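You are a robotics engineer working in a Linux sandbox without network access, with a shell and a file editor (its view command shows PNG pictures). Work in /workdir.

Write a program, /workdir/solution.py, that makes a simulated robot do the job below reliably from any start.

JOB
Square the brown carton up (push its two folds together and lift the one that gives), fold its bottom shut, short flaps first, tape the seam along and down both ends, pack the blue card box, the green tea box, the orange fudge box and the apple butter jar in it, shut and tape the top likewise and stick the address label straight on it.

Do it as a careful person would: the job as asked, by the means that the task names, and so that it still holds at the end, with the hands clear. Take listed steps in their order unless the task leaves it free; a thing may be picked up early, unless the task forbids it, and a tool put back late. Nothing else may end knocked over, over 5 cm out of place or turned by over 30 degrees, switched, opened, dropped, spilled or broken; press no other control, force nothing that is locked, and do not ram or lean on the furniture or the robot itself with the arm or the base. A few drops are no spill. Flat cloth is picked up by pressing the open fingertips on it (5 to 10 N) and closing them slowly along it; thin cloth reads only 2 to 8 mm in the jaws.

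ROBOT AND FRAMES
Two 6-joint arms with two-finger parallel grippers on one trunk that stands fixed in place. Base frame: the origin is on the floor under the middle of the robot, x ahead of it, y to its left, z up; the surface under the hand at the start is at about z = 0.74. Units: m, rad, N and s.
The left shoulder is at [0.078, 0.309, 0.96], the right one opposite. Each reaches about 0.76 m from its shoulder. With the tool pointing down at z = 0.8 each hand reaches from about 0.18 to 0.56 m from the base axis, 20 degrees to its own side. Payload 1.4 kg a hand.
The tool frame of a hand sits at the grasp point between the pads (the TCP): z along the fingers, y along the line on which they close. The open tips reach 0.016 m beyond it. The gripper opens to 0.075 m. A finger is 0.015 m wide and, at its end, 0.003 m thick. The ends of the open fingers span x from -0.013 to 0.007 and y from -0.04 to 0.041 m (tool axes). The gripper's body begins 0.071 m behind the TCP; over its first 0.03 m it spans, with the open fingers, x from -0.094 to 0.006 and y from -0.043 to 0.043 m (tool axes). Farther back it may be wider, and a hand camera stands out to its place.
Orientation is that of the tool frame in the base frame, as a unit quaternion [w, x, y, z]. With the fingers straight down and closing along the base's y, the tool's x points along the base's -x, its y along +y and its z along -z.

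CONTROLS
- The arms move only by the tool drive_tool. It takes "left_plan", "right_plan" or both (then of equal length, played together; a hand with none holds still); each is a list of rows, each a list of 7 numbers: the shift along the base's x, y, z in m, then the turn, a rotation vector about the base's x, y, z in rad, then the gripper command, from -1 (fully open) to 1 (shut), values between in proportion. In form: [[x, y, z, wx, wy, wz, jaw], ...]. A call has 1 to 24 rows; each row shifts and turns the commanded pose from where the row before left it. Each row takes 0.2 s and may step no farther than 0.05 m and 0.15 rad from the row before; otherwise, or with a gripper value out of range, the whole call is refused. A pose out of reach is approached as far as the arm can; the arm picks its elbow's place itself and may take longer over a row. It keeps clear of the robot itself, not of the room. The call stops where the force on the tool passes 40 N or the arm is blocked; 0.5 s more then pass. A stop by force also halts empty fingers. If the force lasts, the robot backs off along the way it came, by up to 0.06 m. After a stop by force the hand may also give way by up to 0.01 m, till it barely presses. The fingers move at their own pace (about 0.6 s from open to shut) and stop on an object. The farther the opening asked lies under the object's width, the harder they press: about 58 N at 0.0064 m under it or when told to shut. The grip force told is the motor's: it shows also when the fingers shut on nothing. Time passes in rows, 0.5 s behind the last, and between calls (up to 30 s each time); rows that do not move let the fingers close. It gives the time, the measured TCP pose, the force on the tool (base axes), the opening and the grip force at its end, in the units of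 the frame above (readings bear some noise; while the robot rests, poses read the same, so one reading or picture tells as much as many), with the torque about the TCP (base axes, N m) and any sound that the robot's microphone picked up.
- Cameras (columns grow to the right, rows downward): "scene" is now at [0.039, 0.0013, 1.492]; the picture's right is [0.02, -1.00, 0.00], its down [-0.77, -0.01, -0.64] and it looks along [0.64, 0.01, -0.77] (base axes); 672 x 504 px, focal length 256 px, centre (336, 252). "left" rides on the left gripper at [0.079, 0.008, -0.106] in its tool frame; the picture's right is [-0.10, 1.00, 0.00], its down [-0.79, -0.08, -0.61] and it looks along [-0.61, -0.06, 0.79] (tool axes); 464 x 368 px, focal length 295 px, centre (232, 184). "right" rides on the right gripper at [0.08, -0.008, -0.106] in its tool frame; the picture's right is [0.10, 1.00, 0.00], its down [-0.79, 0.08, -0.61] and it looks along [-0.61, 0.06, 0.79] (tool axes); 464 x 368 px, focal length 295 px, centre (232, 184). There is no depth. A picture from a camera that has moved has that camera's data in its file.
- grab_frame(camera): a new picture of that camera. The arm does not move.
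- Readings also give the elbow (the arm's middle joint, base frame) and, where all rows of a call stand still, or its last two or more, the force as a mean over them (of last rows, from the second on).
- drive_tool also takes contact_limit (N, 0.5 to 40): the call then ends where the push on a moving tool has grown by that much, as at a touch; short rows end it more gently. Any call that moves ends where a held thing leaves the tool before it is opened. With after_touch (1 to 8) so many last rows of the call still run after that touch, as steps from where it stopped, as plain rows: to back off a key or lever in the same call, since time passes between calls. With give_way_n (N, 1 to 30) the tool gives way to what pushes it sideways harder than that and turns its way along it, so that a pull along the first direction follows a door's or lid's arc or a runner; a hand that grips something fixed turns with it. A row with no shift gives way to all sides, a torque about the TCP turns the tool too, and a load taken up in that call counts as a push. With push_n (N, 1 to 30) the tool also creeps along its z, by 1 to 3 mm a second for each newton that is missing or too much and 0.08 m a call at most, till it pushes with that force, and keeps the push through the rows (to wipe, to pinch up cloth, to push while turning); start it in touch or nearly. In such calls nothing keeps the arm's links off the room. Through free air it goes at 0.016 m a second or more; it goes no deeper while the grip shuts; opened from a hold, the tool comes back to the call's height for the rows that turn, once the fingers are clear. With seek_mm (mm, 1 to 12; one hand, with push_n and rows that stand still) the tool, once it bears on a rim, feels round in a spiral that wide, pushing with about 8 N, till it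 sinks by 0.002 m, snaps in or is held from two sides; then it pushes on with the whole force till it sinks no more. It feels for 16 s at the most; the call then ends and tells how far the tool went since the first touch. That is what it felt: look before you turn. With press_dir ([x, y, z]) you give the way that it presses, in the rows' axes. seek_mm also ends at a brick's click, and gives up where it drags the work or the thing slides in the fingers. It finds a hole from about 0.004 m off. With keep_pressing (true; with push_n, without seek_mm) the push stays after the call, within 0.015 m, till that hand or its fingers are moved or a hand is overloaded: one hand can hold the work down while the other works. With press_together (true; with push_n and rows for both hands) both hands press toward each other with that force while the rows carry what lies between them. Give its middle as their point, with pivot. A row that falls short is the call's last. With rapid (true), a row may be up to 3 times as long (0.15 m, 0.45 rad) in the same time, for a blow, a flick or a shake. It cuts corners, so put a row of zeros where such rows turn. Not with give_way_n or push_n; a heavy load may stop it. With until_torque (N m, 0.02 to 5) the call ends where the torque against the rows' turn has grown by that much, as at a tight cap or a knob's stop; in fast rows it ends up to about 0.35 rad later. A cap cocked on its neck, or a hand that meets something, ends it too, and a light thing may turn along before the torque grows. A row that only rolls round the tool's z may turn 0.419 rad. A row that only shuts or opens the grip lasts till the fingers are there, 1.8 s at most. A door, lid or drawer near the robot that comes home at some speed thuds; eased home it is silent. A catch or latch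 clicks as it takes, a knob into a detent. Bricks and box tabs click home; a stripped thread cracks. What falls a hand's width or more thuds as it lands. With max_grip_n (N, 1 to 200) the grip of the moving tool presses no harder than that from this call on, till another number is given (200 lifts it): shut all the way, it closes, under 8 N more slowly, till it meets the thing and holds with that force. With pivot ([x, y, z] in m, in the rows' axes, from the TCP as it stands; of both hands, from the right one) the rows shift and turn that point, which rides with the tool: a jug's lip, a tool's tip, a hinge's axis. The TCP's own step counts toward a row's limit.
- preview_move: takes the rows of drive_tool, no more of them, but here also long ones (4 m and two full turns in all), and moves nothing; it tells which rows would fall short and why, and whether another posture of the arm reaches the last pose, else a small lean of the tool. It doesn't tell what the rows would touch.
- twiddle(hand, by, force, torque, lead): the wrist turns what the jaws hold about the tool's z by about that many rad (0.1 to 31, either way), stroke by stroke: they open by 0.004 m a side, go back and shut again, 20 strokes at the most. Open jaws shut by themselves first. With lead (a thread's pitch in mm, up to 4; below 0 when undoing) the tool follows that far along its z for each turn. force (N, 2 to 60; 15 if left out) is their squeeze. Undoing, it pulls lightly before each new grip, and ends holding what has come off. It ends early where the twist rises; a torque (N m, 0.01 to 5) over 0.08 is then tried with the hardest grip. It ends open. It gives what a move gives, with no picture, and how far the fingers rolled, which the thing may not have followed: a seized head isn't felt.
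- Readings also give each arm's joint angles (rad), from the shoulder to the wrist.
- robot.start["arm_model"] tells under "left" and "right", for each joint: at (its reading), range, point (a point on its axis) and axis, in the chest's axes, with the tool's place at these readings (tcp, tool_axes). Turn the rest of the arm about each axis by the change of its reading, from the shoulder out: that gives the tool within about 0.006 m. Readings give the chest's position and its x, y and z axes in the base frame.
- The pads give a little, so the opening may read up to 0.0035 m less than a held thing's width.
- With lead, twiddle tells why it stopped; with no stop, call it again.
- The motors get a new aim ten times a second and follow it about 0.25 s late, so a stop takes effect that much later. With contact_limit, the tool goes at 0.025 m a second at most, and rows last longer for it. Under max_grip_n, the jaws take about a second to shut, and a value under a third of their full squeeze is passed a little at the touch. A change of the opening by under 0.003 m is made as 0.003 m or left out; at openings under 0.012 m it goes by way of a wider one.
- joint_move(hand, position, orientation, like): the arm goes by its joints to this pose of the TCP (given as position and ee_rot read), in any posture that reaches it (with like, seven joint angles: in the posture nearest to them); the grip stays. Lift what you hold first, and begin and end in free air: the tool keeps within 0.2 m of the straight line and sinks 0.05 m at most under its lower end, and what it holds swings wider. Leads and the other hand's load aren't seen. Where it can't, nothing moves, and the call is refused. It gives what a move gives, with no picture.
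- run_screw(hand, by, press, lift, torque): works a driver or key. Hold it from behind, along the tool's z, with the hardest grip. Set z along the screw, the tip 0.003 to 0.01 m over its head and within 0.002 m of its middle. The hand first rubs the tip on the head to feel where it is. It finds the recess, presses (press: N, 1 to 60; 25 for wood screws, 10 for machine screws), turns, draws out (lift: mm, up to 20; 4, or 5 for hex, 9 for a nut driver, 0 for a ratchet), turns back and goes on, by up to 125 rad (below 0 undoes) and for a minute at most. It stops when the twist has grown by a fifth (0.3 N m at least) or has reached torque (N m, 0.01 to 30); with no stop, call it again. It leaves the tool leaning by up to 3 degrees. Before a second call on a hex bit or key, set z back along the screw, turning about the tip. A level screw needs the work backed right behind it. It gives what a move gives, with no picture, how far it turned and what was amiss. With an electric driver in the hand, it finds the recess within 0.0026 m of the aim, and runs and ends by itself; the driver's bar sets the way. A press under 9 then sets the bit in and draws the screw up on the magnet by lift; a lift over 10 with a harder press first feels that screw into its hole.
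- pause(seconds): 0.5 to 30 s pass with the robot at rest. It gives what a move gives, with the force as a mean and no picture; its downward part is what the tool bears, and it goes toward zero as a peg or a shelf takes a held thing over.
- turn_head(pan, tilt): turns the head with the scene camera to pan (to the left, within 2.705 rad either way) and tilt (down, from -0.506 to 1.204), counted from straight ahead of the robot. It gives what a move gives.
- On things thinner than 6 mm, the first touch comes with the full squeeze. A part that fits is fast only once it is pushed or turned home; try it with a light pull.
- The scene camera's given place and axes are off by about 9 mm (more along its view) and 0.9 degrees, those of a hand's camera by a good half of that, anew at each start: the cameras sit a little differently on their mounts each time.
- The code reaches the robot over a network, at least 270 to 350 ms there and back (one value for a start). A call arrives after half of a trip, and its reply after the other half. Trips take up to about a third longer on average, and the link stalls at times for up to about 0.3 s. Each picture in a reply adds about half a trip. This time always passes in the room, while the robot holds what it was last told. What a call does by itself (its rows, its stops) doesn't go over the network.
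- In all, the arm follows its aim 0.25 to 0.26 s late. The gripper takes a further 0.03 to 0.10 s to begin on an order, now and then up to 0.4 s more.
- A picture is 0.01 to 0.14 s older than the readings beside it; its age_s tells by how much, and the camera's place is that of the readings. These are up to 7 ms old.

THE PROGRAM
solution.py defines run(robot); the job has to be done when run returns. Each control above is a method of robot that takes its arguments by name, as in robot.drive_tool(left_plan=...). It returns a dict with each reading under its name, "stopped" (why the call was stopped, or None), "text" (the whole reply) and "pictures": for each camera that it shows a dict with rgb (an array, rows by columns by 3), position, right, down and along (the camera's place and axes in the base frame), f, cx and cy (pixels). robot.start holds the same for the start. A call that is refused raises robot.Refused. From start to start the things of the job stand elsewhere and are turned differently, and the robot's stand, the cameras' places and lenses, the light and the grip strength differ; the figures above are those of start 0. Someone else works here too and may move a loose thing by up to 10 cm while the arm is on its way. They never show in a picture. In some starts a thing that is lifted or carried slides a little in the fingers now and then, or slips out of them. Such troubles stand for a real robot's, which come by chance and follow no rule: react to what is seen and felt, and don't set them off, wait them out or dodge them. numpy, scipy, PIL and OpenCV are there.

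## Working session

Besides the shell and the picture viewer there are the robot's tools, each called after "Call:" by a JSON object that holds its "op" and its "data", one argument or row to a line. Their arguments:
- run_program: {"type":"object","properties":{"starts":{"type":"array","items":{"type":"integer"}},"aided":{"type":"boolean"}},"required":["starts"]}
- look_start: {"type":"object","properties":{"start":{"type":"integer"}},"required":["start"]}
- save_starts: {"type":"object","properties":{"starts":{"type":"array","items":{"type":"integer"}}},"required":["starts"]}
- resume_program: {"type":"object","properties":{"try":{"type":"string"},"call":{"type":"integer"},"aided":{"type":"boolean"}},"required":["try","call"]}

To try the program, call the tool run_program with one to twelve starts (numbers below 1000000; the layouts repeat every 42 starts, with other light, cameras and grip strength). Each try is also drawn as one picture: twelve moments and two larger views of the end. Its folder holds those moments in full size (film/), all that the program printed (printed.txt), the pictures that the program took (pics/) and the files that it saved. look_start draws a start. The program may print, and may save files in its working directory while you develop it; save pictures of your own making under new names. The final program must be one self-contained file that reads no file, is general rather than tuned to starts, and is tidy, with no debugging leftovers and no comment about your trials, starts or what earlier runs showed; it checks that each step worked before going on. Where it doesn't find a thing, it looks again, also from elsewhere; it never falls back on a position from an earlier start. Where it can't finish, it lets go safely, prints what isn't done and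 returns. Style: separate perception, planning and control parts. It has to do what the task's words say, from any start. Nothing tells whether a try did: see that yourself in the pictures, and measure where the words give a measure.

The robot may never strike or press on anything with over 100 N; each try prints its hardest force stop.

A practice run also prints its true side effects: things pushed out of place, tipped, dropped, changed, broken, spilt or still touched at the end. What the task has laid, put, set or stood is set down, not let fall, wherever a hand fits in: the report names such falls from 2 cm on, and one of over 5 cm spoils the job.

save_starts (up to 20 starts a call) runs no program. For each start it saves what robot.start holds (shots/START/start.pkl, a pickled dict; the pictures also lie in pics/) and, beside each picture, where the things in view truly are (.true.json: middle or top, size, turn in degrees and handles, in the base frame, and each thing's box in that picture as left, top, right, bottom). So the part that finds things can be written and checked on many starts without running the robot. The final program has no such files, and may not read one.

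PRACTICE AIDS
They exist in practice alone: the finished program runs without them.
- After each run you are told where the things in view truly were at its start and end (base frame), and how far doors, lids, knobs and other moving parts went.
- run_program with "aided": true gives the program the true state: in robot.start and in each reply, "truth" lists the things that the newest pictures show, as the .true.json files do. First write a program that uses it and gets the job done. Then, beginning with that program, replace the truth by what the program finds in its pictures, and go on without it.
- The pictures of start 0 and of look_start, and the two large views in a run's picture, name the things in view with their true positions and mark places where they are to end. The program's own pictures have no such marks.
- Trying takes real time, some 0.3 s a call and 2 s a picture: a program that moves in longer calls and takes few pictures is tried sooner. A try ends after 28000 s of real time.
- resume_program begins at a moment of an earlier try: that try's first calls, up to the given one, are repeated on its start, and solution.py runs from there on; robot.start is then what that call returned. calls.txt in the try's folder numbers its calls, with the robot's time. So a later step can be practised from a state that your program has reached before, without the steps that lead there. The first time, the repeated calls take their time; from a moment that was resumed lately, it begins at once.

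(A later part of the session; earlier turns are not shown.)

```bash
cd /workdir; cat src/20_robot.py src/50_planning.py
```

```text
# ======================================================================================
# Robot model
# ======================================================================================

DOWN = np.diag([-1.0, 1.0, -1.0])       # fingers down, closing along y, camera toward the robot
TIP = V(0, 0, 0.016)                    # fingertips in the tool frame
OPEN = 0.075
PLATFORM = BASE.box((-0.3, -0.45, 0.6), (0.16, 0.45, 0.893))
TRUNK = BASE.box((-0.1, -0.06, 0.8), (0.055, 0.06, 1.6))

# Balls round one half of a hand: x, y, z, radius and the share of the opening added to y.
HALF_HAND = np.array(
    [(0, .001, .013, .004, .5), (-.002, .003, -.003, .007, .5), (-.004, .005, -.022, .01, .5),
     (-.005, .009, -.042, .012, .5), (-.028, .008, -.048, .012, .5), (-.006, .011, -.06, .013, .5),
     (-.035, .011, -.062, .012, .5), (-.062, .011, -.066, .01, .5)]
    + [ball for x in (-.009, -.044, -.079)
       for ball in ((x, .03, -.086, .017, 0), (x, .016, -.08, .012, .5))])
HAND = np.vstack([np.stack([HALF_HAND, HALF_HAND * (1, -1, 1, 1, -1)], 1).reshape(-1, 5),
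                  [(-.044, 0, -.115, .032, 0), (-.044, 0, -.15, .032, 0), (.08, 0, -.11, .018, 0),
                   (.045, 0, -.115, .009, 0), (.015, 0, -.115, .009, 0)]])
# The ends of the shut fingers: back and front edge, half the thickness and z of some sections.
SECTIONS = [np.array([(x, y, z) for x in (back, front) for y in (-half, half)])
            for back, front, half, z in ((-.005, .005, .002, .016), (-.011, .006, .004, .006),
                                         (-.028, .006, .011, -.019), (-.058, .006, .02, -.045))]
SHUT_FINGERS = [np.vstack(pair) for pair in zip(SECTIONS, SECTIONS[1:])]
FINGER_BALLS = 8                        # the first balls of HAND cover the ends of the fingers
CAMERA_BALL = len(HAND) - 3


class Arm:
    """Kinematics and bulk of one arm; every method also takes stacks of poses.

    Joints are told as the motors read them. The links stand otherwise, by their sag and by errors
    (of each joint's zero, then of the arm's place) that are found by calibration.
    """

    LOW = V(-2.583, -1.536, 0.035, -1.536, 0.035, -2.059)
    HIGH = V(3.019, 2.059, 3.054, 1.536, 3.107, 2.059)
    STIFFNESS = V(80, 80, 80, 10, 10, 10)
    FLEX = V(0, 0.0008, 0.0009, 0.007, 0.017, 0)
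    UPPER, FORE, CRANK, LINK = 0.264, np.hypot(0.245, 0.06), np.arctan2(0.06, 0.245), 0.074
    WRIST_TO_TCP = V(0.0439, 0, 0.1663)
    RADII = V(0.032, 0.035, 0.04, 0.075, 0.05, 0.033, 0.036, 0.03, *[0.04] * 6)
    PARKED = V(-1.5, -0.4, 1.95, 0.9, np.pi / 2, 0)

    def __init__(self, name, side):
        self.name, self.side = name, side
        self.root = V(0.06, 0.3 * side, 0.96)
        self.errors = np.zeros(9)

    def sag(self, joints):
        _, lift, bend, nod, sway, _ = np.moveaxis(joints, -1, 0)
        pitch = lift + bend + nod - np.pi / 2
        at_nod = np.cos(pitch) * (1.09 + 0.62 * np.sin(sway))
        at_bend = at_nod + 4.9 * np.sin(lift + bend - self.CRANK)
        return self.FLEX * np.stack([0 * lift, at_bend + 8.4 * np.sin(lift), at_bend, at_nod,
                                     0.62 * np.cos(sway) * np.sin(pitch), 0 * lift], -1)

    def chain(self, joints, errors=None):
        """TCP, tool axes, and a point on and the direction of each joint's axis."""
        errors = self.errors if errors is None else errors
        tcp, turn, points, axes = self.ideal(joints + errors[:6] + self.sag(joints))
        return tcp + errors[6:], turn, points + errors[6:], axes

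    def ideal(self, joints):
        """The chain as the robot reckons it."""
        swing, lift, bend, nod, sway, roll = np.moveaxis(joints, -1, 0)[..., None]
        out = turned(Rz(np.degrees(-self.side * swing[..., 0])), V(1, 0, 0))
        across = np.cross(UP, out)
        shoulder = self.root + 0.02 * out
        elbow = shoulder + self.UPPER * (np.sin(lift) * out + np.cos(lift) * UP)
        fore = lift + bend - self.CRANK
        knuckle = elbow + self.FORE * (np.sin(fore) * out + np.cos(fore) * UP)
        pitch = lift + bend + nod - np.pi / 2
        link, top = np.cos(pitch) * out - np.sin(pitch) * UP, np.sin(pitch) * out + np.cos(pitch) * UP
        wrist = knuckle + self.LINK * link
        z = np.sin(sway) * link - self.side * np.cos(sway) * across
        x = -np.cos(roll) * top - self.side * np.sin(roll) * np.cross(top, z)
        turn = np.stack([x, np.cross(z, x), z], -1)
        points = np.stack([self.root + 0 * out, shoulder, elbow, knuckle, wrist, wrist], -2)
        axes = np.stack([-self.side * UP + 0 * out, across, across, across,
                         self.side * top, -self.side * z], -2)
        return wrist + turn @ self.WRIST_TO_TCP, turn, points, axes

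    def solve(self, tcp, turn):
        """Joint angles for a pose, and their margin from the limits (below 0: out of reach)."""
        wrist = tcp - turn @ self.WRIST_TO_TCP - self.root - self.errors[6:]
        swing = np.arctan2(wrist[..., 1], wrist[..., 0])
        out = vectors(np.cos(swing), np.sin(swing), 0)
        x, z = turn[..., 0], turn[..., 2]
        sway = np.arcsin(np.clip((z * np.cross(UP, out)).sum(-1), -1, 1))
        pitch = np.arctan2(-z[..., 2], (z * out).sum(-1))
        far = length(wrist[..., :2]) - 0.02 - self.LINK * np.cos(pitch)
        high = wrist[..., 2] + self.LINK * np.sin(pitch)
        span = np.hypot(far, high)
        cosine = (span ** 2 - self.UPPER ** 2 - self.FORE ** 2) / (2 * self.UPPER * self.FORE)
        bend = np.arccos(np.clip(cosine, -1, 1))
        lift = np.arctan2(far, high) - np.arctan2(self.FORE * np.sin(bend),
                                                  self.UPPER + self.FORE * np.cos(bend))
        top = out * np.sin(pitch)[..., None] + UP * np.cos(pitch)[..., None]
        roll = np.arctan2((x * np.cross(top, z)).sum(-1), -(x * top).sum(-1))
        joints = np.stack([-self.side * swing, lift, bend + self.CRANK,
                           pitch - lift - bend - self.CRANK + np.pi / 2,
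                           np.pi / 2 + self.side * sway, -self.side * roll], -1)
        joints = joints - self.errors[:6] - self.sag(joints)
        margin = np.minimum(joints - self.LOW, self.HIGH - joints).min(-1)
        margin = np.minimum(margin, (self.UPPER + self.FORE - 0.004 - span) * 10)
        return joints, np.minimum(margin, (length(wrist[..., :2]) - 0.08) * 5)

    def jacobian(self, joints, spot):
        """Shift of a spot on the tool for each joint (6 by 3)."""
        tcp, turn, points, axes = self.chain(joints)
        return np.cross(axes, (tcp + turn @ spot)[..., None, :] - points)

    def balls(self, joints, gap=0.0, held=None, ideal=False):
        """Centres and radii of balls round the hand, what it holds and the arm, in this order."""
        tcp, turn, points, axes = self.ideal(joints) if ideal else self.chain(joints)
        carried = HAND[:, :4] + np.outer(HAND[:, 4], V(0, gap, 0, 0))
        if held is not None:
            carried = np.vstack([carried, np.c_[held, np.full(len(held), 0.004)]])
        _, shoulder, elbow, knuckle, wrist, _ = np.moveaxis(points, -2, 0)
        bow = np.cross(knuckle - elbow, axes[..., 2, :]) * 0.055 / self.FORE
        top = self.side * axes[..., 4, :]
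        links = [wrist, (wrist + knuckle) / 2, knuckle, elbow, elbow + bow,
                 wrist + 0.04 * top, wrist + 0.07 * top, 0.75 * wrist + 0.25 * knuckle + 0.06 * top]
        links += [elbow + (knuckle - elbow) * t + bow * (1 - t) for t in (0.15, 0.35, 0.55, 0.75)]
        links += [shoulder + (elbow - shoulder) * t for t in (0.5, 0.75)]
        centres = tcp[..., None, :] + carried[:, :3] @ np.swapaxes(turn, -1, -2)
        return (np.concatenate([centres, np.stack(links, -2)], -2),
                np.r_[carried[:, 3], self.RADII])

    def leeway(self, aims, gap=0.0, held=None):
        """How far a command stays from those that the robot, by its own reckoning, holds to meet its body."""
        centres, radii = self.balls(aims, gap, held, ideal=True)
        radii[CAMERA_BALL] += 0.012
        return (np.minimum(PLATFORM.distance(centres), TRUNK.distance(centres)) - radii).min(-1)


LEFT, RIGHT = ARMS = Arm('left', 1), Arm('right', -1)


def other(arm):
    return RIGHT if arm is LEFT else LEFT


# ======================================================================================
# Planning: paths, reach and clearance
# ======================================================================================

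@dataclass
class Path:
    """Course of one spot of a hand, with the tool's axes, the opening and the push at each key.

    Arrays with one more leading axis hold variants of the same course.
    """
    arm: Arm
    points: np.ndarray
    turns: np.ndarray
    gaps: np.ndarray = 0.0
    pushes: np.ndarray = (0, 0, 0)
    spot: np.ndarray = tuple(TIP)
    held: np.ndarray = None             # points, in the tool frame, of what the hand holds

    def __post_init__(self):
        self.spot = np.asarray(self.spot, float)
        shape = np.broadcast_shapes((1,), np.shape(self.points)[:-1], np.shape(self.turns)[:-2],
                                    np.shape(self.gaps), np.shape(self.pushes)[:-1])
        for name, tail in (('points', (3,)), ('turns', (3, 3)), ('gaps', ()), ('pushes', (3,))):
            setattr(self, name, np.broadcast_to(np.asarray(getattr(self, name), float), shape + tail))

    def __len__(self):
        return len(self.points)

    def __getitem__(self, keys):
        return replace(self, points=self.points[keys], turns=self.turns[keys],
                       gaps=self.gaps[keys], pushes=self.pushes[keys])

    def __add__(self, later):
        """This course and then a later one, both told by the later one's spot."""
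        first = replace(self, points=self.tcp() + self.turns @ later.spot)
        return replace(later, **{name: np.concatenate([getattr(first, name), getattr(later, name)])
                                 for name in ('points', 'turns', 'gaps', 'pushes')})

    def tcp(self):
        return self.points - self.turns @ self.spot

    def shifted(self, shift, **changes):
        return replace(self, points=self.points + shift, **changes)

    def within(self, frame):
        """The course, told in a frame or in one frame for each key, in the base frame."""
        return replace(self, points=frame.place(self.points), turns=frame.axes @ self.turns,
                       pushes=turned(frame.axes, self.pushes))

    def joints(self):
        return self.arm.solve(self.tcp(), self.turns)

    def aims(self):
        """Joint angles to command so that the soft joints give the pushes, and their margin."""
        joints, margin = self.joints()
        if self.pushes.any():
            joints = joints + turned(self.arm.jacobian(joints, self.spot), self.pushes) / Arm.STIFFNESS
            margin = np.minimum(margin, np.minimum(joints - Arm.LOW, Arm.HIGH - joints).min(-1))
        return joints, margin

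    def steps(self, step):
        """How many rows each leg between two keys needs."""
        return np.ceil(np.max([length(np.diff(self.points, axis=0)) / step,
                               length(turn_between(self.turns[:-1], self.turns[1:])) / min(0.13, 8 * step),
                               length(np.diff(self.pushes, axis=0)) / 2.5,
                               np.ones(len(self) - 1)], 0) - 1e-6).astype(int)

    def divided(self, counts):
        """The course after its first key, with each leg cut into so many equal parts."""
        leg = np.repeat(np.arange(len(counts)), counts)
        part = np.concatenate([np.arange(1, n + 1) / n for n in counts])[:, None]
        swing = turn_between(self.turns[leg], self.turns[leg + 1]) * part

        def between(values):
            return values[leg] + (values[leg + 1] - values[leg]) * part
        return replace(self, points=between(self.points), turns=turn_of(swing) @ self.turns[leg],
                       gaps=between(self.gaps[:, None])[:, 0], pushes=between(self.pushes))

    def swept(self):
        """Balls (x, y, z, radius) that the arm fills along the course."""
        centres, radii = self.arm.balls(self.joints()[0], self.gaps.max(), self.held)
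        return np.c_[centres.reshape(-1, 3), np.tile(radii, len(self))]


@dataclass
class Room:
    """What an arm has to keep clear of. Finger ends and held things may meet the touched boxes."""
    boxes: list
    touched: list
    balls: list = ()                    # of the other arm: a radius and a tree of centres for each size

    MARGIN, SELF_MARGIN = 0.03, 0.016   # what is liked, and what the robot keeps between its arms

    def holding(self, *boxes):
        return replace(self, boxes=[*self.boxes, *boxes])

    def touching(self, *boxes):
        return replace(self, touched=[*self.touched, *boxes])

    def solid(self):
        return replace(self.holding(*self.touched), touched=[])

    def beside(self, *paths):
        """The room with the other arm on the given paths."""
        balls = np.vstack([np.empty((0, 4))] + [path.swept() for path in paths])
        sizes = np.ceil(balls[:, 3] / 0.0045) * 0.0045
        return replace(self, balls=[(balls[sizes == size, 3].max(), cKDTree(balls[sizes == size, :3]))
                                    for size in np.unique(sizes)])

    def space(self, points):
        """How far points stay from what may not be touched."""
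        return np.min([box.distance(points) for box in (PLATFORM, *self.boxes)], 0)

    def clearance(self, arm, joints, gap=0.0, held=None, aims=None):
        centres, radii = arm.balls(joints, gap, held)
        shy = np.ones(len(radii), bool)
        shy[:FINGER_BALLS] = shy[len(HAND):-len(Arm.RADII)] = False
        least = arm.leeway(joints if aims is None else aims, gap, held)
        for boxes, some in ((self.boxes, slice(None)), (self.touched, shy)):
            for box in boxes:
                least = np.minimum(least, (box.distance(centres[..., some, :]) - radii[some]).min(-1))
        for radius, tree in self.balls:
            apart = tree.query(centres, distance_upper_bound=radius + 0.09)[0]
            least = np.minimum(least, (apart - radii).min(-1) - radius - self.SELF_MARGIN)
        return least

    def route(self, arm, start, goal, gap, held):
        """Postures, ending with the goal, between which the arm can go straight in joint space."""
        weights = V(0.4, 0.4, 0.3, 0.22, 0.18, 0.12)
        ends = np.array([start, goal])
        at_ends = self.clearance(arm, ends, gap, held) - 0.002

        def apart(first, second):
            return length((first - second) * weights)

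        def free(first, second, widening):
            first, second = np.broadcast_arrays(np.atleast_2d(first), np.atleast_2d(second))
            parts = np.linspace(0, 1, int(apart(first, second).max() / 0.02) + 3)[:, None]
            postures = first[:, None] + (second - first)[:, None] * parts
            wanted = np.minimum(self.MARGIN, (at_ends + widening * apart(postures[..., None, :], ends)).min(-1))
            return (self.clearance(arm, postures, gap, held) >= wanted).all(-1)

        if free(start, goal, 0.15)[0]:
            return [goal]
        random = np.random.default_rng(0)
        for widening, spread in itertools.product((0.15, 0.06, 0.01), (0.25, 0.45, 0.7, 0.35)):
            vias = start + (goal - start) * random.uniform(-0.2, 1.2, (160, 1)).clip(0, 1)
            vias = vias + spread * (random.normal(size=(160, 6)) - V(0, 0.6, 0.3, 0, 0, 0))
            vias = vias.clip(Arm.LOW + (0.1, 0.5, 0.5, 0.1, 0.4, 0.1), Arm.HIGH - (0.1, 0.1, 0.3, 0.1, 0.4, 0.1))
            vias = vias[(arm.solve(*arm.chain(vias)[:2])[1] > 0.05)
                        & (self.clearance(arm, vias, gap, held) > self.MARGIN)][:60]
            if not len(vias):
                continue
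            first, last = vias[free(start, vias, widening)], vias[free(goal, vias, widening)]
            ways = apart(start, first)[:, None] + apart(first[:, None], last) + apart(last, goal)
            i, j = np.unravel_index(np.argsort(ways, None)[:60], ways.shape)
            for k in np.flatnonzero(free(first[i], last[j], widening))[:1] if len(i) else ():
                return [first[i[k]], last[j[k]], goal]
        raise Setback(f'the {arm.name} arm finds no free way')


@dataclass
class Plan:
    """The paths of a step, what they cost, and the points through which its things are moved."""
    paths: list = field(default_factory=list)
    cost: float = 0.0
    moved: list = field(default_factory=list)

    def __iter__(self):
        return iter(self.paths)

    def __add__(self, other):
        return Plan(self.paths + other.paths, self.cost + other.cost, self.moved + other.moved)

    def swept(self):
        """Balls (x, y, z, radius) that arms and things fill in this step."""
        return np.vstack([path.swept() for path in self.paths]
                         + [np.c_[points.reshape(-1, 3), np.zeros(points.size // 3)] for points in self.moved])


def choices(*values):
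    """Every combination of the values given, as columns that broadcast against a path's keys."""
    return np.array(list(itertools.product(*values)), float).T[..., None]


def tightness(clearance):
    return np.where(clearance > 0, 6 * np.maximum(1 - clearance / Room.MARGIN, 0) ** 2, np.inf)


def choose(costs, *phases):
    """The variant that is best in reach, clearance and its own cost over phases of room and path."""
    arm = phases[0][1].arm
    margin = np.min([path.aims()[1].min(-1) for _, path in phases], 0)
    costs = np.ravel(costs) + 4 * np.maximum(1 - margin / 0.25, 0) ** 2
    order = [i for i in np.argsort(costs) if margin[i] > 0.02]
    choice, lowest = None, np.inf
    for some in (order[i:i + 12] for i in range(0, len(order), 12)):
        if costs[some[0]] >= lowest - 0.1:
            break
        clear = np.min([room.clearance(arm, path[some].joints()[0], path.gaps.max(), path.held, path[some].aims()[0]).min(-1)
                        for room, path in phases], 0)
        total = costs[some] + tightness(clear)
        if total.min() < lowest:
            choice, lowest = some[total.argmin()], total.min()
    if choice is None:
        raise Setback(f'the {arm.name} hand has no {"room" if order else "reach"} for the move')
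    return Plan([path[choice] for _, path in phases], lowest)


def sweep(room, points):
    """The plan of moving a thing through the given points."""
    cost = float(tightness(room.space(points).min() - Carton.CARD))      # flat card may lie between the points
    if cost == np.inf:
        raise Setback('there is no room to move the thing')
    return Plan([], cost, [points])


def cheapest(options, planner, compare=10):
    """The best option and its plan among the first few, by their own costs, that can be planned."""
    plans, trouble = [], Setback('there is no place for the move')
    for cost, option in sorted(options, key=lambda pair: pair[0]):
        try:
            plans.append((option, planner(option) + Plan(cost=cost)))
        except Setback as setback:
            trouble = setback
        if len(plans) == compare:
            break
    if not plans:
        raise trouble
    return min(plans, key=lambda pair: pair[1].cost)


def is_feasible(planner, *arguments):
    try:
        planner(*arguments)
    except Setback:
        return False
    return True


def by_either_hand(planner):
    return cheapest([(0, arm) for arm in ARMS], planner)[1]
```

```bash
cd /workdir; sed -n '/tape the bottom/,$p' runs/106_start84/log.txt | cut -c1-150; echo; sed -n '/fold the top/,$p' runs/106_start88/log.txt | cut -c1-150; cat t_pics.py; cat t_rol2.py
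```

```text
# tape the bottom 344 677s
 C 456 -133 38 up s89 [90 94 90 90]  ~ -0,2,0 
 grasp 9.0 -6.0
['right hand out of reach, approached as far as the arm can: row 1 (row 1: the arm would meet the other arm; short by 0.01 m and 0.035 rad)']
Trying to tape the bottom: the right arm fell short.
 C 455 -131 38 up s90 [90 90 90 90]  ~ 2,-0,0 
 C 456 -132 38 up s89 [90 90 90 90]  ~ 1,0,0 
 grasp 11.0 -4.0
 C 455 -131 38 up s90 [90 90 90 90]  ~ 2,-1,0 
# lay it on its side 514 982s
 C 455 -131 38 up s90 [90 90 90 90]  ~ 2,-0,1 
 C 486 -127 11 ly s90 [0 0 0 0]  ~ 0,1,0 
# stand it upright 532 1034s
 C 486 -127 11 ly s90 [0 0 0 0]  ~ 0,1,0 
 C 473 -104 38 up s90 [0 0 0 0]  ~ 1,-1,1 
# pack the blue card box 555 1086s
 C 473 -104 38 up s90 [0 0 0 0]  ~ 1,-1,1 
# pack the green tea box 595 1166s
 C 472 -104 38 up s90 [0 0 0 0]  ~ 2,-1,1 
# pack the orange fudge box 640 1260s
 C 466 -109 39 up s90 [0 0 0 0]  ~ 0,-1,0 
 ~ orang none
 ~ orang -177,-100,-67
Trying to pack the orange fudge box: there is no place for the orange fudge box.
 C 466 -109 39 up s90 [0 0 0 0]  ~ 1,-1,0 
 ~ orang none
 ~ orang -15,4,-1
 c 670 orange MOVED 15,-4,1 
Trying to pack the orange fudge box: moved.
 C 466 -109 39 up s90 [0 0 0 0]  ~ 1,-1,0 
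 ~ orang none
 ~ orang -11,8,-2
['left hand out of reach, approached as far as the arm can: row 11 (row 11: the arm would meet the other arm; short by 0.028 m and 0.07 rad)']
Trying to pack the orange fudge box: the left arm fell short.
 C 466 -109 39 up s90 [0 0 0 0]  ~ 0,-1,0 
 ~ orang none
 ~ orang -173,-100,-58
Trying to pack the orange fudge box: there is no place for the orange fudge box.
Not done: pack the orange fudge box; pack the apple butter jar; fold the top shut; tape the top; stick the label on; put the tape gun back.

# fold the top shut 605 1241s
 C 468 -121 37 up s90 [0 0 0 0]  ~ -1,-1,0 
 C 484 -106 39 up s90 [-2 38 0 -2]  ~ -1,-2,-1 
 C 484 -107 38 up s90 [-1 95 0 107]  ~ -3,2,-0 
 C 484 -106 37 up s90 [42 95 0 107]  ~ -2,1,0 
# tape the top 730 1461s
 C 484 -106 37 up s90 [90 95 90 90]  ~ -3,1,0 
 grasp 8.0 -3.0
 C 484 -106 37 up s90 [90 90 90 90]  ~ -2,-0,0 
Trying to tape the top: the tape has not stuck all the way.
 C 484 -106 37 up s90 [90 90 90 90]  ~ -1,-0,0 
 C 484 -106 37 up s90 [90 95 90 90]  ~ -2,-0,0 
 grasp 5.0 -2.0
 C 485 -107 38 up s90 [90 90 90 90]  ~ -1,1,-0 
Trying to tape the top: the tape has not stuck all the way.
 C 485 -107 38 up s90 [90 90 90 90]  ~ -1,1,-0 
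 C 484 -106 37 up s90 [90 95 90 90]  ~ -2,-0,1 
 grasp 8.0 -2.0
 C 485 -107 38 up s90 [90 90 90 90]  ~ -2,0,-1 
Trying to tape the top: the tape has not stuck all the way.
 C 485 -107 38 up s90 [90 90 90 90]  ~ -2,0,-1 
 C 484 -106 37 up s90 [90 95 90 90]  ~ -2,-0,0 
 grasp 9.0 -2.0
 C 485 -107 38 up s90 [90 90 90 90]  ~ -1,-0,-0 
Trying to tape the top: the tape has not stuck all the way.
Not done: tape the top; stick the label on; put the tape gun back.
"""t_pics.py RUN START n.. : crops round the carton of the logged pictures nearest to the calls"""
import core as c, dv, numpy as np, cv2, sys
from core import *
for s,L in dv.logs(sys.argv[1],sys.argv[2]): pass
ims=[]
for n in map(int,sys.argv[3:]):
    e=min(L,key=lambda e:abs(e['n']-n)); v,S=dv.view_of(e); im=e['pic']['rgb']
    if e['camera']=='scene':
        u,w=v.project(S.carton.frame.at(0,0,.08)).astype(int); im=cv2.resize(np.pad(im,((99,99),(99,99),(0,0)))[w+99-70:w+99+70,u+99-88:u+99+88],(464,368),interpolation=cv2.INTER_CUBIC)
    im=im.copy(); cv2.putText(im,str(e['n']),(5,20),0,.7,(255,255,0),2); ims.append(im)
dv.mont(ims,min(3,len(ims)))
"""t_rol2.py RUN START.. : roller (read) y,z in the rim's frame per call, from the last confirm picture of each taping"""
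import core as c, dv, numpy as np, pickle, sys
from core import *
run=sys.argv[1]
for s in sys.argv[2:]:
    for st,L in dv.logs(run,s): pass
    K=pickle.load(open(f'runs/{run}_start{s}/calls.pkl','rb'))
    for e in L:
        if not e['note'].startswith('tape') or 'state' not in e: continue
        c.ROBOT=None; S=c.loads(e['state']); key=S['key'][RIGHT]
        if key.spot[0]<.1 or key.held is None: continue
        v,sc=dv.view_of(e); F=sc.carton.rim; p=F.local(key.points[0])
        if p[2]>-.04: continue
        t,_=true_carton(e['T'],sc.carton); o=[]
        for k in K:
            if e['n']-1<=k[0]<e['n']+int(__import__('os').environ.get('N',26)) and k[1]=='drive_tool':
                P=Frame(*RIGHT.chain(dv.joints(k[2],RIGHT))[:2]); r=F.local(P.place(key.spot))*1000; h=k[2].get('heard') or ''
                o.append('%d,%d%s'%(r[1],r[2],''.join(w[0] for w in h.upper().split(', ') if w)))
        T=e['T'].get('red tape gun'); off=''
        if T:
            P=Frame(*RIGHT.chain(dv.joints(e,RIGHT))[:2]); G=P.axes@GUN_GRASP.axes.T; vv=V(*T['centre'])-T['handles'][0]; a=G@V(.0935,.017,0); G=turn_of(np.cross(a,vv)/length(a)/length(vv))@G
            off='true-read %d,%d,%d'%tuple(1000*(t.rim.local(V(*T['centre'])+G@V(.1405,-.0495,0))-F.local(P.place(key.spot))))
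        print(s,e['note'][9:],e['n'],off,'|',*o)
```

```bash
cd /workdir; python - <<'E'
import dv
for s,L in dv.logs(106,84): print([(e['n'],e['camera']) for e in L if e['n']>630])
for s,L in dv.logs(106,88): print([(e['n'],e['camera']) for e in L if e['n']>725 and e['n']<930])
E
python t_pics.py 106 88 731 814 816 914; cat src/40_perception.py
```

```text
[(640, 'right'), (642, 'scene'), (643, 'scene'), (644, 'scene'), (646, 'scene'), (648, 'scene'), (651, 'right'), (658, 'scene'), (659, 'scene'), (660, 'scene'), (662, 'scene'), (664, 'scene'), (667, 'right'), (670, 'left'), (679, 'scene'), (680, 'scene'), (681, 'scene'), (683, 'scene'), (685, 'scene'), (688, 'right'), (700, 'scene'), (701, 'scene'), (702, 'scene'), (704, 'scene'), (706, 'scene'), (709, 'right')]
[(730, 'scene'), (731, 'scene'), (733, 'scene'), (744, 'scene'), (749, 'scene'), (814, 'scene'), (817, 'scene'), (818, 'scene'), (821, 'scene'), (827, 'scene'), (828, 'scene'), (830, 'scene'), (844, 'scene'), (849, 'scene'), (914, 'scene'), (917, 'scene'), (918, 'scene'), (921, 'scene'), (926, 'scene'), (927, 'scene'), (929, 'scene')]
# ======================================================================================
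# Perception
# ======================================================================================

def ramp(values, zero, one):
    return np.clip((values - zero) / (one - zero), 0, 1)


def filled(likeness):
    """The likeness with the print on its patches taken as part of them."""
    patches = cv2.morphologyEx(np.uint8(likeness > 0.5), cv2.MORPH_CLOSE, np.ones((3, 3)))
    cv2.drawContours(patches, cv2.findContours(patches, cv2.RETR_EXTERNAL, cv2.CHAIN_APPROX_SIMPLE)[0], -1, 1, -1)
    return np.maximum(likeness, cv2.erode(patches, np.ones((3, 3))))


@dataclass
class Camera(Frame):
    focal: float
    centre: np.ndarray

    @staticmethod
    def of(picture):
        return Camera(V(*picture['position']), np.c_[picture['right'], picture['down'], picture['along']],
                      picture['f'], V(picture['cx'], picture['cy']) - 0.5)

    def adjusted(self, errors):
        """The camera shifted and turned in its own axes."""
        return replace(self, origin=self.place(errors[:3]), axes=self.axes @ turn_of(errors[3:6]))

    def project(self, points):
        local = self.local(points)
        return self.centre + self.focal * local[..., :2] / np.maximum(local[..., 2:], 0.02)

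    def ground(self, pixels, z=TABLE_Z):
        u, v = np.moveaxis((pixels - self.centre) / self.focal, -1, 0)
        rays = self.along(u, v, 1)
        return self.origin + rays * ((z - self.origin[2]) / np.minimum(rays[..., 2:], -1e-3))


def table_colour(camera, rgb):
    """The brighter of the pale colours where the table is sure to be, allowing for burnt-out channels."""
    rows, columns = np.mgrid[:rgb.shape[0]:2, :rgb.shape[1]:2]
    central = (np.abs(camera.ground(np.dstack([columns, rows]))[..., :2] - (0.45, -0.125)) < (0.15, 0.475)).all(-1)
    colours = np.float32(rgb[::2, ::2][central | (central.sum() < 120)])
    bright = colours[colours.mean(1) >= 0.5 * np.percentile(colours.mean(1), 97)]
    strength = (bright.max(1) + 2) / (bright.min(1) + 2)
    pale = bright[strength <= 1.25 * np.percentile(strength, 5)]
    unburnt = pale[pale.max(1) <= max(248, np.percentile(pale.max(1), 5))]
    level, hue = (np.median(part[part.mean(1) >= np.median(part.mean(1))], 0) + 0.1 for part in (pale, unburnt))
    return hue * (level / hue).max()


class View(Camera):
    """One picture, with its camera and with its colours told relative to the table's."""

    def __init__(self, camera, rgb, white):
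        super().__init__(camera.origin, camera.axes, camera.focal, camera.centre)
        self.shape = rgb.shape[:2]
        self.hidden = np.zeros(self.shape, bool)
        self.tone = np.float32(rgb / white)
        self.light = self.tone.mean(2)
        self.tint = -np.diff(np.log(self.tone + 0.03)) * (rgb.min(2, keepdims=True) < 232)

    def pixels(self, points):
        """Rows and columns in which the points are seen."""
        u, v = np.moveaxis(np.clip(self.project(points) + 0.5, 0, V(*self.shape[::-1]) - 1).astype(int), -1, 0)
        return v, u

    def draw(self, canvas, hulls, value=1, corner=0, zoom=1):
        for hull in hulls:
            pixels = np.clip((self.project(hull) - corner + 0.5) * zoom - 0.5, -9000, 9000)
            cv2.fillConvexPoly(canvas, cv2.convexHull(np.int32(np.round(pixels * 16))), value, shift=4)

    def mask(self, hulls, grow=0, dots=np.empty((0, 3))):
        canvas = np.zeros(self.shape, np.uint8)
        self.draw(canvas, hulls)
        canvas[self.pixels(dots)] = 1
        return (cv2.dilate if grow >= 0 else cv2.erode)(canvas, np.ones((2 * abs(grow) + 1,) * 2)) > 0

    def hide(self, centres, radii):
        """Mark what the given balls of the robot cover as not seen. Nothing on the robot is red."""
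        canvas = np.zeros(self.shape, np.uint8)
        rim = np.c_[disc(1, 0)[:, :2], np.zeros(16)] @ self.axes.T
        self.draw(canvas, [centre + rim * (1.1 * radius + 0.007) for centre, radius in zip(centres, radii)
                           if (centre - self.origin) @ self.axes[:, 2] > radius + 0.03])
        red = cv2.morphologyEx(np.uint8(self.red() > 0.5), cv2.MORPH_OPEN, np.ones((5, 5)))
        self.hidden |= cv2.morphologyEx(canvas, cv2.MORPH_CLOSE, np.ones((7, 7))) > red

    def brown(self):
        return ramp(self.tint.sum(-1), 0.1, 0.32)

    def dark(self):
        """Black, or a dark bluish grey, but not a shadow."""
        bluish = ramp(self.light, 0.7, 0.5) * ramp(self.tint.sum(-1), -0.02, -0.1)
        return np.maximum(ramp(self.light, 0.38, 0.26), bluish) * ramp(length(self.tint), 0.45, 0.3)

    def pale(self):
        return ramp(length(self.tint), 0.2, 0.1) * ramp(self.light, 0.4, 0.6)

    def red(self):
        return ramp(self.tint[..., 0] - np.abs(self.tint[..., 1]), 0.08, 0.26)

    def tinted(self, tint, spread, least):
        """How much each pixel has the hue of a tint, and at least the given share of its strength."""
        tint = V(*tint)
        share = self.tint @ tint / np.dot(tint, tint)
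        askew = length(self.tint - share[..., None] * tint) / length(tint)
        return (ramp(share, least - 0.12, least + 0.12)
                * ramp(askew / np.maximum(share, 0.3), spread + 0.1, spread - 0.1))

    def plain(self):
        """Where the picture is bright and of one colour for some way round."""
        smooth, window = cv2.GaussianBlur(np.float32(self.tone), (0, 0), 1.2), np.ones((19, 19))
        spread = (cv2.dilate(smooth, window) - cv2.erode(smooth, window)).max(-1)
        return (spread < 0.3 * self.light) & (self.light > 0.4) & ~self.hidden

    def blobs(self, likeness, z, smallest):
        """Places on a level of the patches that are alike, the largest first."""
        found = cv2.morphologyEx(np.uint8((likeness > 0.5) & ~self.hidden), cv2.MORPH_CLOSE, np.ones((3, 3)))
        _, _, stats, centres = cv2.connectedComponentsWithStats(found)
        places = self.ground(centres[1:], z)
        areas = stats[1:, cv2.CC_STAT_AREA] * (length(places - self.origin) / self.focal) ** 2
        return [places[i] for i in np.argsort(-areas) if areas[i] > smallest]


class Fit:
    """Fits the outline of a thing to evidence that is 1 on it, -1 off it and 0 where unknown."""

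    def __init__(self, view, evidence, things, margin=0.05):
        self.view = view
        points = np.vstack([hull for thing in things for hull in thing.hulls()])
        pixels = view.project(points)
        pad = margin * view.focal / length(points.mean(0) - view.origin)
        size = V(*view.shape[::-1])
        self.corner = np.clip(pixels.min(0) - pad, 0, size - 2).astype(int)
        (u0, v0), (u1, v1) = self.corner, np.clip(pixels.max(0) + pad, self.corner + 2, size).astype(int)
        self.zoom = int(np.clip(500 / max(u1 - u0, v1 - v0), 1, 5))
        crop = cv2.GaussianBlur(np.float32(np.where(view.hidden, 0, evidence)[v0:v1, u0:u1]), (0, 0), 0.9)
        self.evidence = cv2.resize(crop, None, fx=self.zoom, fy=self.zoom, interpolation=cv2.INTER_LINEAR)

    def outline(self, thing):
        canvas = np.zeros(self.evidence.shape, np.uint8)
        self.view.draw(canvas, thing.hulls(), 1, self.corner, self.zoom)
        self.view.draw(canvas, thing.holes(), 0, self.corner, self.zoom)
        return canvas

    def score(self, thing):
        """Evidence within the outline, in pixels."""
        canvas = self.outline(thing)
        return cv2.mean(self.evidence, canvas)[0] * cv2.countNonZero(canvas) / self.zoom ** 2

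    def quality(self, thing):
        """Mean evidence within the outline, and the share of a band round it that speaks against it."""
        canvas = self.outline(thing)
        inner, outer = (cv2.dilate(canvas, np.ones((2 * n * self.zoom + 1,) * 2)) for n in (1, 4))
        return cv2.mean(self.evidence, canvas)[0], cv2.mean(np.maximum(self.evidence, 0), outer - inner)[0]

    def refine(self, guesses, steps, keep=3, stiffness=0.0, rounds=5):
        """Climb from the best guesses by steps in the named fields, which halve each round."""
        names, sizes = list(steps), V(*steps.values())
        random = np.random.default_rng(0)
        results = []
        for guess in sorted(guesses, key=self.score, reverse=True)[:keep]:
            start = V(*[getattr(guess, name) for name in names])

            def varied(offset):
                thing = replace(guess, **dict(zip(names, start + offset * sizes)))
                return thing.recentred(guess.yaw) if isinstance(thing, Gun) else thing

            def merit(offset):
                return self.score(varied(offset)) - np.sum(stiffness * offset ** 2)
            best = np.zeros(len(names))
            top = merit(best)
            for scale in 0.5 ** np.arange(rounds):
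                for _ in range(12):
                    before = top
                    mixed = random.normal(size=(len(names), len(names))) / np.sqrt(len(names))
                    for move in np.vstack([np.eye(len(names)), mixed]) * scale:
                        for trial in (best + move, best - move):
                            if (value := merit(trial)) > top:
                                best, top = trial, value
                                break
                    if top < before + 0.05:
                        break
            results.append((top, varied(best)))
        return max(results, key=lambda result: result[0])[1]


PLACE = dict(x=0.008, y=0.008, yaw=6)


def find_table(view):
    guesses = [Table(x, y, 0) for x in np.arange(0.1, 0.4, 0.05) for y in np.arange(-0.5, 0.2, 0.05)]
    fit = Fit(view, 2 * filled(view.pale()) - 1, guesses)
    table = fit.refine(guesses, dict(x=0.02, y=0.02, yaw=2), keep=1, rounds=4)
    return table if fit.quality(table)[0] > 0.2 else None


def find_leaflet(view, table):
    evidence = np.where(view.mask(table.hulls(), 1), 0, 2 * filled(view.pale() * (view.light > 0.65)) - 1)
    guesses = [Leaflet(x, y, 0) for x in np.arange(0.45, 0.85, 0.03) for y in np.arange(-0.6, 0.3, 0.04)]
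    leaflet = Fit(view, evidence, guesses).refine(guesses, PLACE)
    fit = Fit(view, evidence, [leaflet])
    leaflet = fit.refine([leaflet], PLACE)
    return leaflet if fit.quality(leaflet)[0] > 0.1 else None


def brown_print(view, leaflet):
    """Points of the leaflet that look like card."""
    a, b, d = leaflet.hulls()[0][[0, 1, 2]]
    up, across = np.meshgrid(np.linspace(0, 1, 100), np.linspace(0, 1, 140))
    points = a + np.outer(up, b - a) + np.outer(across, d - a)
    return points[view.brown()[view.pixels(points)] > 0.3]


def likeness(view, thing):
    """How much each pixel looks like a good, the feeder or the gun."""
    if isinstance(thing, Good):
        return filled(view.tinted(thing.tint, *thing.tolerance))
    return view.dark() if isinstance(thing, Feeder) else filled(view.red())


def guesses_at(thing, place):
    """Ways in which a thing can lie so that a patch of its colour is at the place."""
    if isinstance(thing, Good):
        yaws, offsets = [0] if thing.round else range(0, 180, 15), [NIL]
    elif isinstance(thing, Feeder):
        yaws, offsets = range(-75, 76, 15), [V(x, y, 0) for x in (-0.015, 0, 0.015) for y in (-0.015, 0, 0.015)]
    else:
        yaws, offsets = range(-90, 91, 15), [Gun.ROLL, Gun(0, 0, 0).handle().origin * (1, 1, 0)]
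    return [replace(thing, x=x, y=y, yaw=yaw) for yaw in yaws for offset in offsets
            for x, y, _ in [place - Rz(yaw) @ offset]]


def find_thing(view, thing, allowed):
    """The best fit of a good, the feeder or the gun at the patches that have its colour."""
    alike = likeness(view, thing)
    height = 0.8 * thing.points()[:, 2].max() + 0.2 * TABLE_Z
    found = []
    for place in [p for p in view.blobs(alike, height, 4e-4) if allowed(p)][:4]:
        guesses = guesses_at(thing, place)
        best = Fit(view, 2 * alike - 1, guesses).refine(guesses, PLACE)
        inside, around = Fit(view, 2 * alike - 1, [best]).quality(best)
        if allowed(best.points().mean(0)):
            found.append((inside - 2 * around, best))
    quality, best = max(found, key=lambda pair: pair[0], default=(0, None))
    return best if quality > (0.05 if isinstance(thing, Feeder) else 0.2) else None


def carton_evidence(view, scene):
    """Brown speaks for the carton only in front of what is pale, since floors and goods can be brown too."""
    evidence = 2 * view.brown() - 1
    others = [box.corners() for thing in scene.things(scene.leaflet, scene.carton) for box in thing.boxes()]
    sure = (view.mask(scene.table.hulls() + scene.leaflet.hulls(), -1)
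            & ~view.mask(others, 1, scene.brown_print))
    return np.where(sure, evidence, np.minimum(evidence, 0))


def fit_carton(view, evidence, shape, free):
    """The carton in one shape, near its place or else anywhere, and the merit of that fit."""
    anywhere = [replace(shape, x=x, y=y, yaw=yaw) for x in np.arange(0.25, 0.62, 0.04)
                for y in np.arange(-0.4, 0.12, 0.04) for yaw in range(-40, 61, 20)]
    for guesses in ([shape], anywhere):
        carton = Fit(view, evidence, guesses, 0.12).refine(guesses, dict(x=0.02, y=0.02, yaw=10), rounds=3)
        fit = Fit(view, evidence, [carton])
        carton = fit.refine([carton], {**PLACE, **free})
        inside, around = fit.quality(carton)
        if inside > 0.3 and around < 0.08:
            return carton, fit.score(carton)
    return None, 0


def find_carton(view, scene, shapes, free):
    """The best fit in any of the shapes. An open box lies or stands in one outline; lying, it is dark in front."""
    def merit(fit):
        carton, score = fit
        if carton and carton.tail_shut and not carton.standing:
            opening, whole = view.mask([carton.mouth()]), view.mask(carton.hulls())
            score *= 1.32 - 0.4 * view.light[opening].mean() / view.light[whole].mean()
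        return score
    evidence = carton_evidence(view, scene)
    return max((fit_carton(view, evidence, shape, free) for shape in shapes), key=merit)[0]


def has_moved(view, scene, thing, most=0.014):
    """Whether what can be seen of a thing speaks against its being where it was."""
    evidence = carton_evidence(view, scene) if isinstance(thing, Carton) else 2 * likeness(view, thing) - 1
    glare = view.tone.max(2) > 1.15
    fit = Fit(view, np.where(glare, np.maximum(evidence, 0), evidence), [thing])
    area = cv2.countNonZero(fit.outline(thing)) / fit.zoom ** 2
    refit = fit.refine([thing], PLACE, stiffness=0.004 * area, rounds=3)
    return fit.quality(thing)[0] < -0.15 or length(refit.points() - thing.points()).max() > most


def find_held_gun(view, before, gun):
    """How the gun sits in the hand, from what has changed since a view without it."""
    change = ramp(length(view.tint - before.tint) + 0.6 * np.abs(view.light - before.light), 0.15, 0.4)
    fit = Fit(view, np.where(before.hidden, 0, 2 * change - 1), [gun])
    gun = fit.refine([gun], dict(slid=0.005, tipped=3), stiffness=3)
    return gun if fit.quality(gun)[0] > 0.2 else None


def is_shut(view, carton):
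    """Whether the far flap is down: else the dark inside shows beyond the near one."""
    near, far = (view.light[view.mask([carton.rim.box((x - 0.03, -0.1, 0), (x + 0.03, 0.1, 0)).corners()]) & ~view.hidden]
                 for x in (-0.04, 0.04))
    return min(len(near), len(far)) > 20 and np.percentile(far, 20) > 0.6 * np.median(near)


def is_taped(view, carton):
    """Whether the seam and the left wall below it are more orange than the card beside them."""
    along = np.r_[np.linspace(-0.1, 0.1, 12), [Carton.LONG / 2] * 2][:, None]
    heights = np.r_[[Carton.CARD / 2] * 12, -0.013, -0.03][:, None]
    seam, card = (view.tint.sum(-1)[view.pixels(carton.rim.at(V(-across, across), along, heights))]
                  for across in (0.011, 0.052))
    return (seam.mean(1) > np.median(card) + 0.25).all()


def is_packed(view, good, carton):
    """Whether a good is seen in the carton. Card in deep shade looks as warm as some of them."""
    alike = view.tinted(good.tint, *good.tolerance) * ((view.light > 0.24) | (view.tint[..., 0] < 0))
    alike = cv2.blur(alike, (9, 9))
    return any((np.abs(carton.frame.local(place)[:2]) < V(Carton.WIDE, Carton.LONG) / 2).all()
               for place in view.blobs(alike, TABLE_Z + 0.04, 5e-4))


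def top_light(view, feeder):
    """How light the feeder's top is: white with the label, grey without. Nought if it is not seen."""
    top = feeder.frame.box((-0.05, -0.03, Feeder.HEIGHT), (0.025, 0.03, Feeder.HEIGHT)).corners()
    seen = view.mask([top]) & ~view.hidden
    return np.percentile(view.light[seen], 70) if seen.sum() > 30 else 0


def find_label(view, carton):
    """The label on the carton's top, if it is there."""
    evidence = 2 * filled((1 - view.brown()) * view.mask([carton.panels()[:4, 2]], -2)) - 1
    guesses = [Label(*carton.frame.at(across, along, 0)[:2], carton.yaw + askew) for askew in (-20, 0, 20)
               for across in (-0.035, 0, 0.035) for along in (-0.04, 0, 0.04)]
    fit = Fit(view, evidence, guesses)
    label = fit.refine(guesses, PLACE)
    return label if fit.quality(label)[0] > 0.4 else None


def find_fingertip(view, empty, pose, reach):
    """Pixel of the shut fingers' tip, within reach of where it should be, against a view without them."""
    zoom, radius = 5, 9
    expected = view.project(pose.place(TIP))
    corner, size = np.round(expected).astype(int) - radius - reach, 2 * (radius + reach) + 1
    if corner.min() < 0 or (corner + size > view.shape[::-1]).any():
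        return None
    window = np.s_[corner[1]:corner[1] + size, corner[0]:corner[0] + size]
    now, before = view.tone[window], empty.tone[window]
    hulls = [pose.place(hull) for hull in SHUT_FINGERS]
    beside = ~view.mask(hulls, 2)[window]
    change = np.float32(length(now - before * np.median(now[beside] / (before[beside] + 1e-3), 0)))
    cover = ramp(change / np.maximum(cv2.dilate(change, np.ones((7, 7))), 0.2), 0.15, 0.7)
    cover = cv2.resize(np.float32(cover), None, fx=zoom, fy=zoom, interpolation=cv2.INTER_LINEAR)
    shape = np.zeros(cover.shape, np.uint8)
    view.draw(shape, hulls, 1, corner, zoom)
    margin = reach * zoom
    shape = cv2.GaussianBlur(np.float32(shape), (0, 0), 0.6 * zoom)[margin:-margin, margin:-margin]
    middle = len(shape) // 2
    weight = cv2.circle(np.zeros_like(shape), (middle, middle), middle, 1, -1)
    misfit, _, shift, _ = cv2.minMaxLoc(cv2.matchTemplate(cover, shape, cv2.TM_SQDIFF, mask=weight))
    shift = (V(*shift) - margin) / zoom
    good = misfit < 0.25 * (shape * weight).sum() and np.abs(shift).max() < reach
    return expected + shift if good else None


class Calibration:
    """Errors of the scene camera's mount and of the arms, from fingertips seen in pictures.

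    The unknowns are of unit spread. With the tool straight down in front of its shoulder, an arm's
    TCP is nearly where it is read, whatever the errors of its joints.
    """

    MOUNT = np.r_[0.006, 0.006, 0.009, np.radians([0.6] * 3)]
    ZEROS = np.radians([0.4, 0.15, 0.15, 2.4, 1.2, 2.7])
    PLACE, NOISE = 0.0015, 0.55
    AHEAD = V(0.0035, 0, 0.0015)        # a raised fingertip shows so far beyond where the arm's model has it

    def __init__(self):
        self.unknowns, self.covariance = np.zeros(24), np.eye(24)
        self.sightings = []
        self.levers = {}
        for arm in ARMS:
            arm.errors = np.zeros(9)
            self.levers[arm] = arm.jacobian(arm.solve(V(0.33, 0.3 * arm.side, 0.95), DOWN)[0], NIL)

    def camera(self, camera, unknowns=None):
        return camera.adjusted(self.MOUNT * (self.unknowns if unknowns is None else unknowns)[:6])

    def errors(self, arm, unknowns):
        own = unknowns[6:15] if arm is LEFT else unknowns[15:]
        zeros = self.ZEROS * own[:6]
        return np.r_[zeros, self.PLACE * own[6:] - zeros @ self.levers[arm]]

    def pixel(self, unknowns, camera, arm, joints):
        tcp, turn = arm.chain(joints, self.errors(arm, unknowns))[:2]
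        return self.camera(camera, unknowns).project(tcp + turn @ TIP + self.AHEAD)

    def doubt(self, *sighting):
        """Covariance of the pixel at which a fingertip should be seen."""
        centre = self.pixel(self.unknowns, *sighting)
        slopes = np.stack([self.pixel(self.unknowns + step, *sighting) - centre
                           for step in 0.01 * np.eye(24)], -1) / 0.01
        return slopes @ self.covariance @ np.swapaxes(slopes, -1, -2) + self.NOISE ** 2 * np.eye(2)

    def add(self, pixel, *sighting):
        self.sightings.append((pixel, sighting))

        def residuals(unknowns):
            misses = np.ravel([self.pixel(unknowns, *seen) - at for at, seen in self.sightings])
            return np.r_[unknowns, 2.5 * np.arcsinh(misses / self.NOISE / 2.5)]
        solution = least_squares(residuals, self.unknowns)
        self.unknowns, self.covariance = solution.x, np.linalg.inv(solution.jac.T @ solution.jac)
        for arm in ARMS:
            arm.errors = self.errors(arm, self.unknowns)
```

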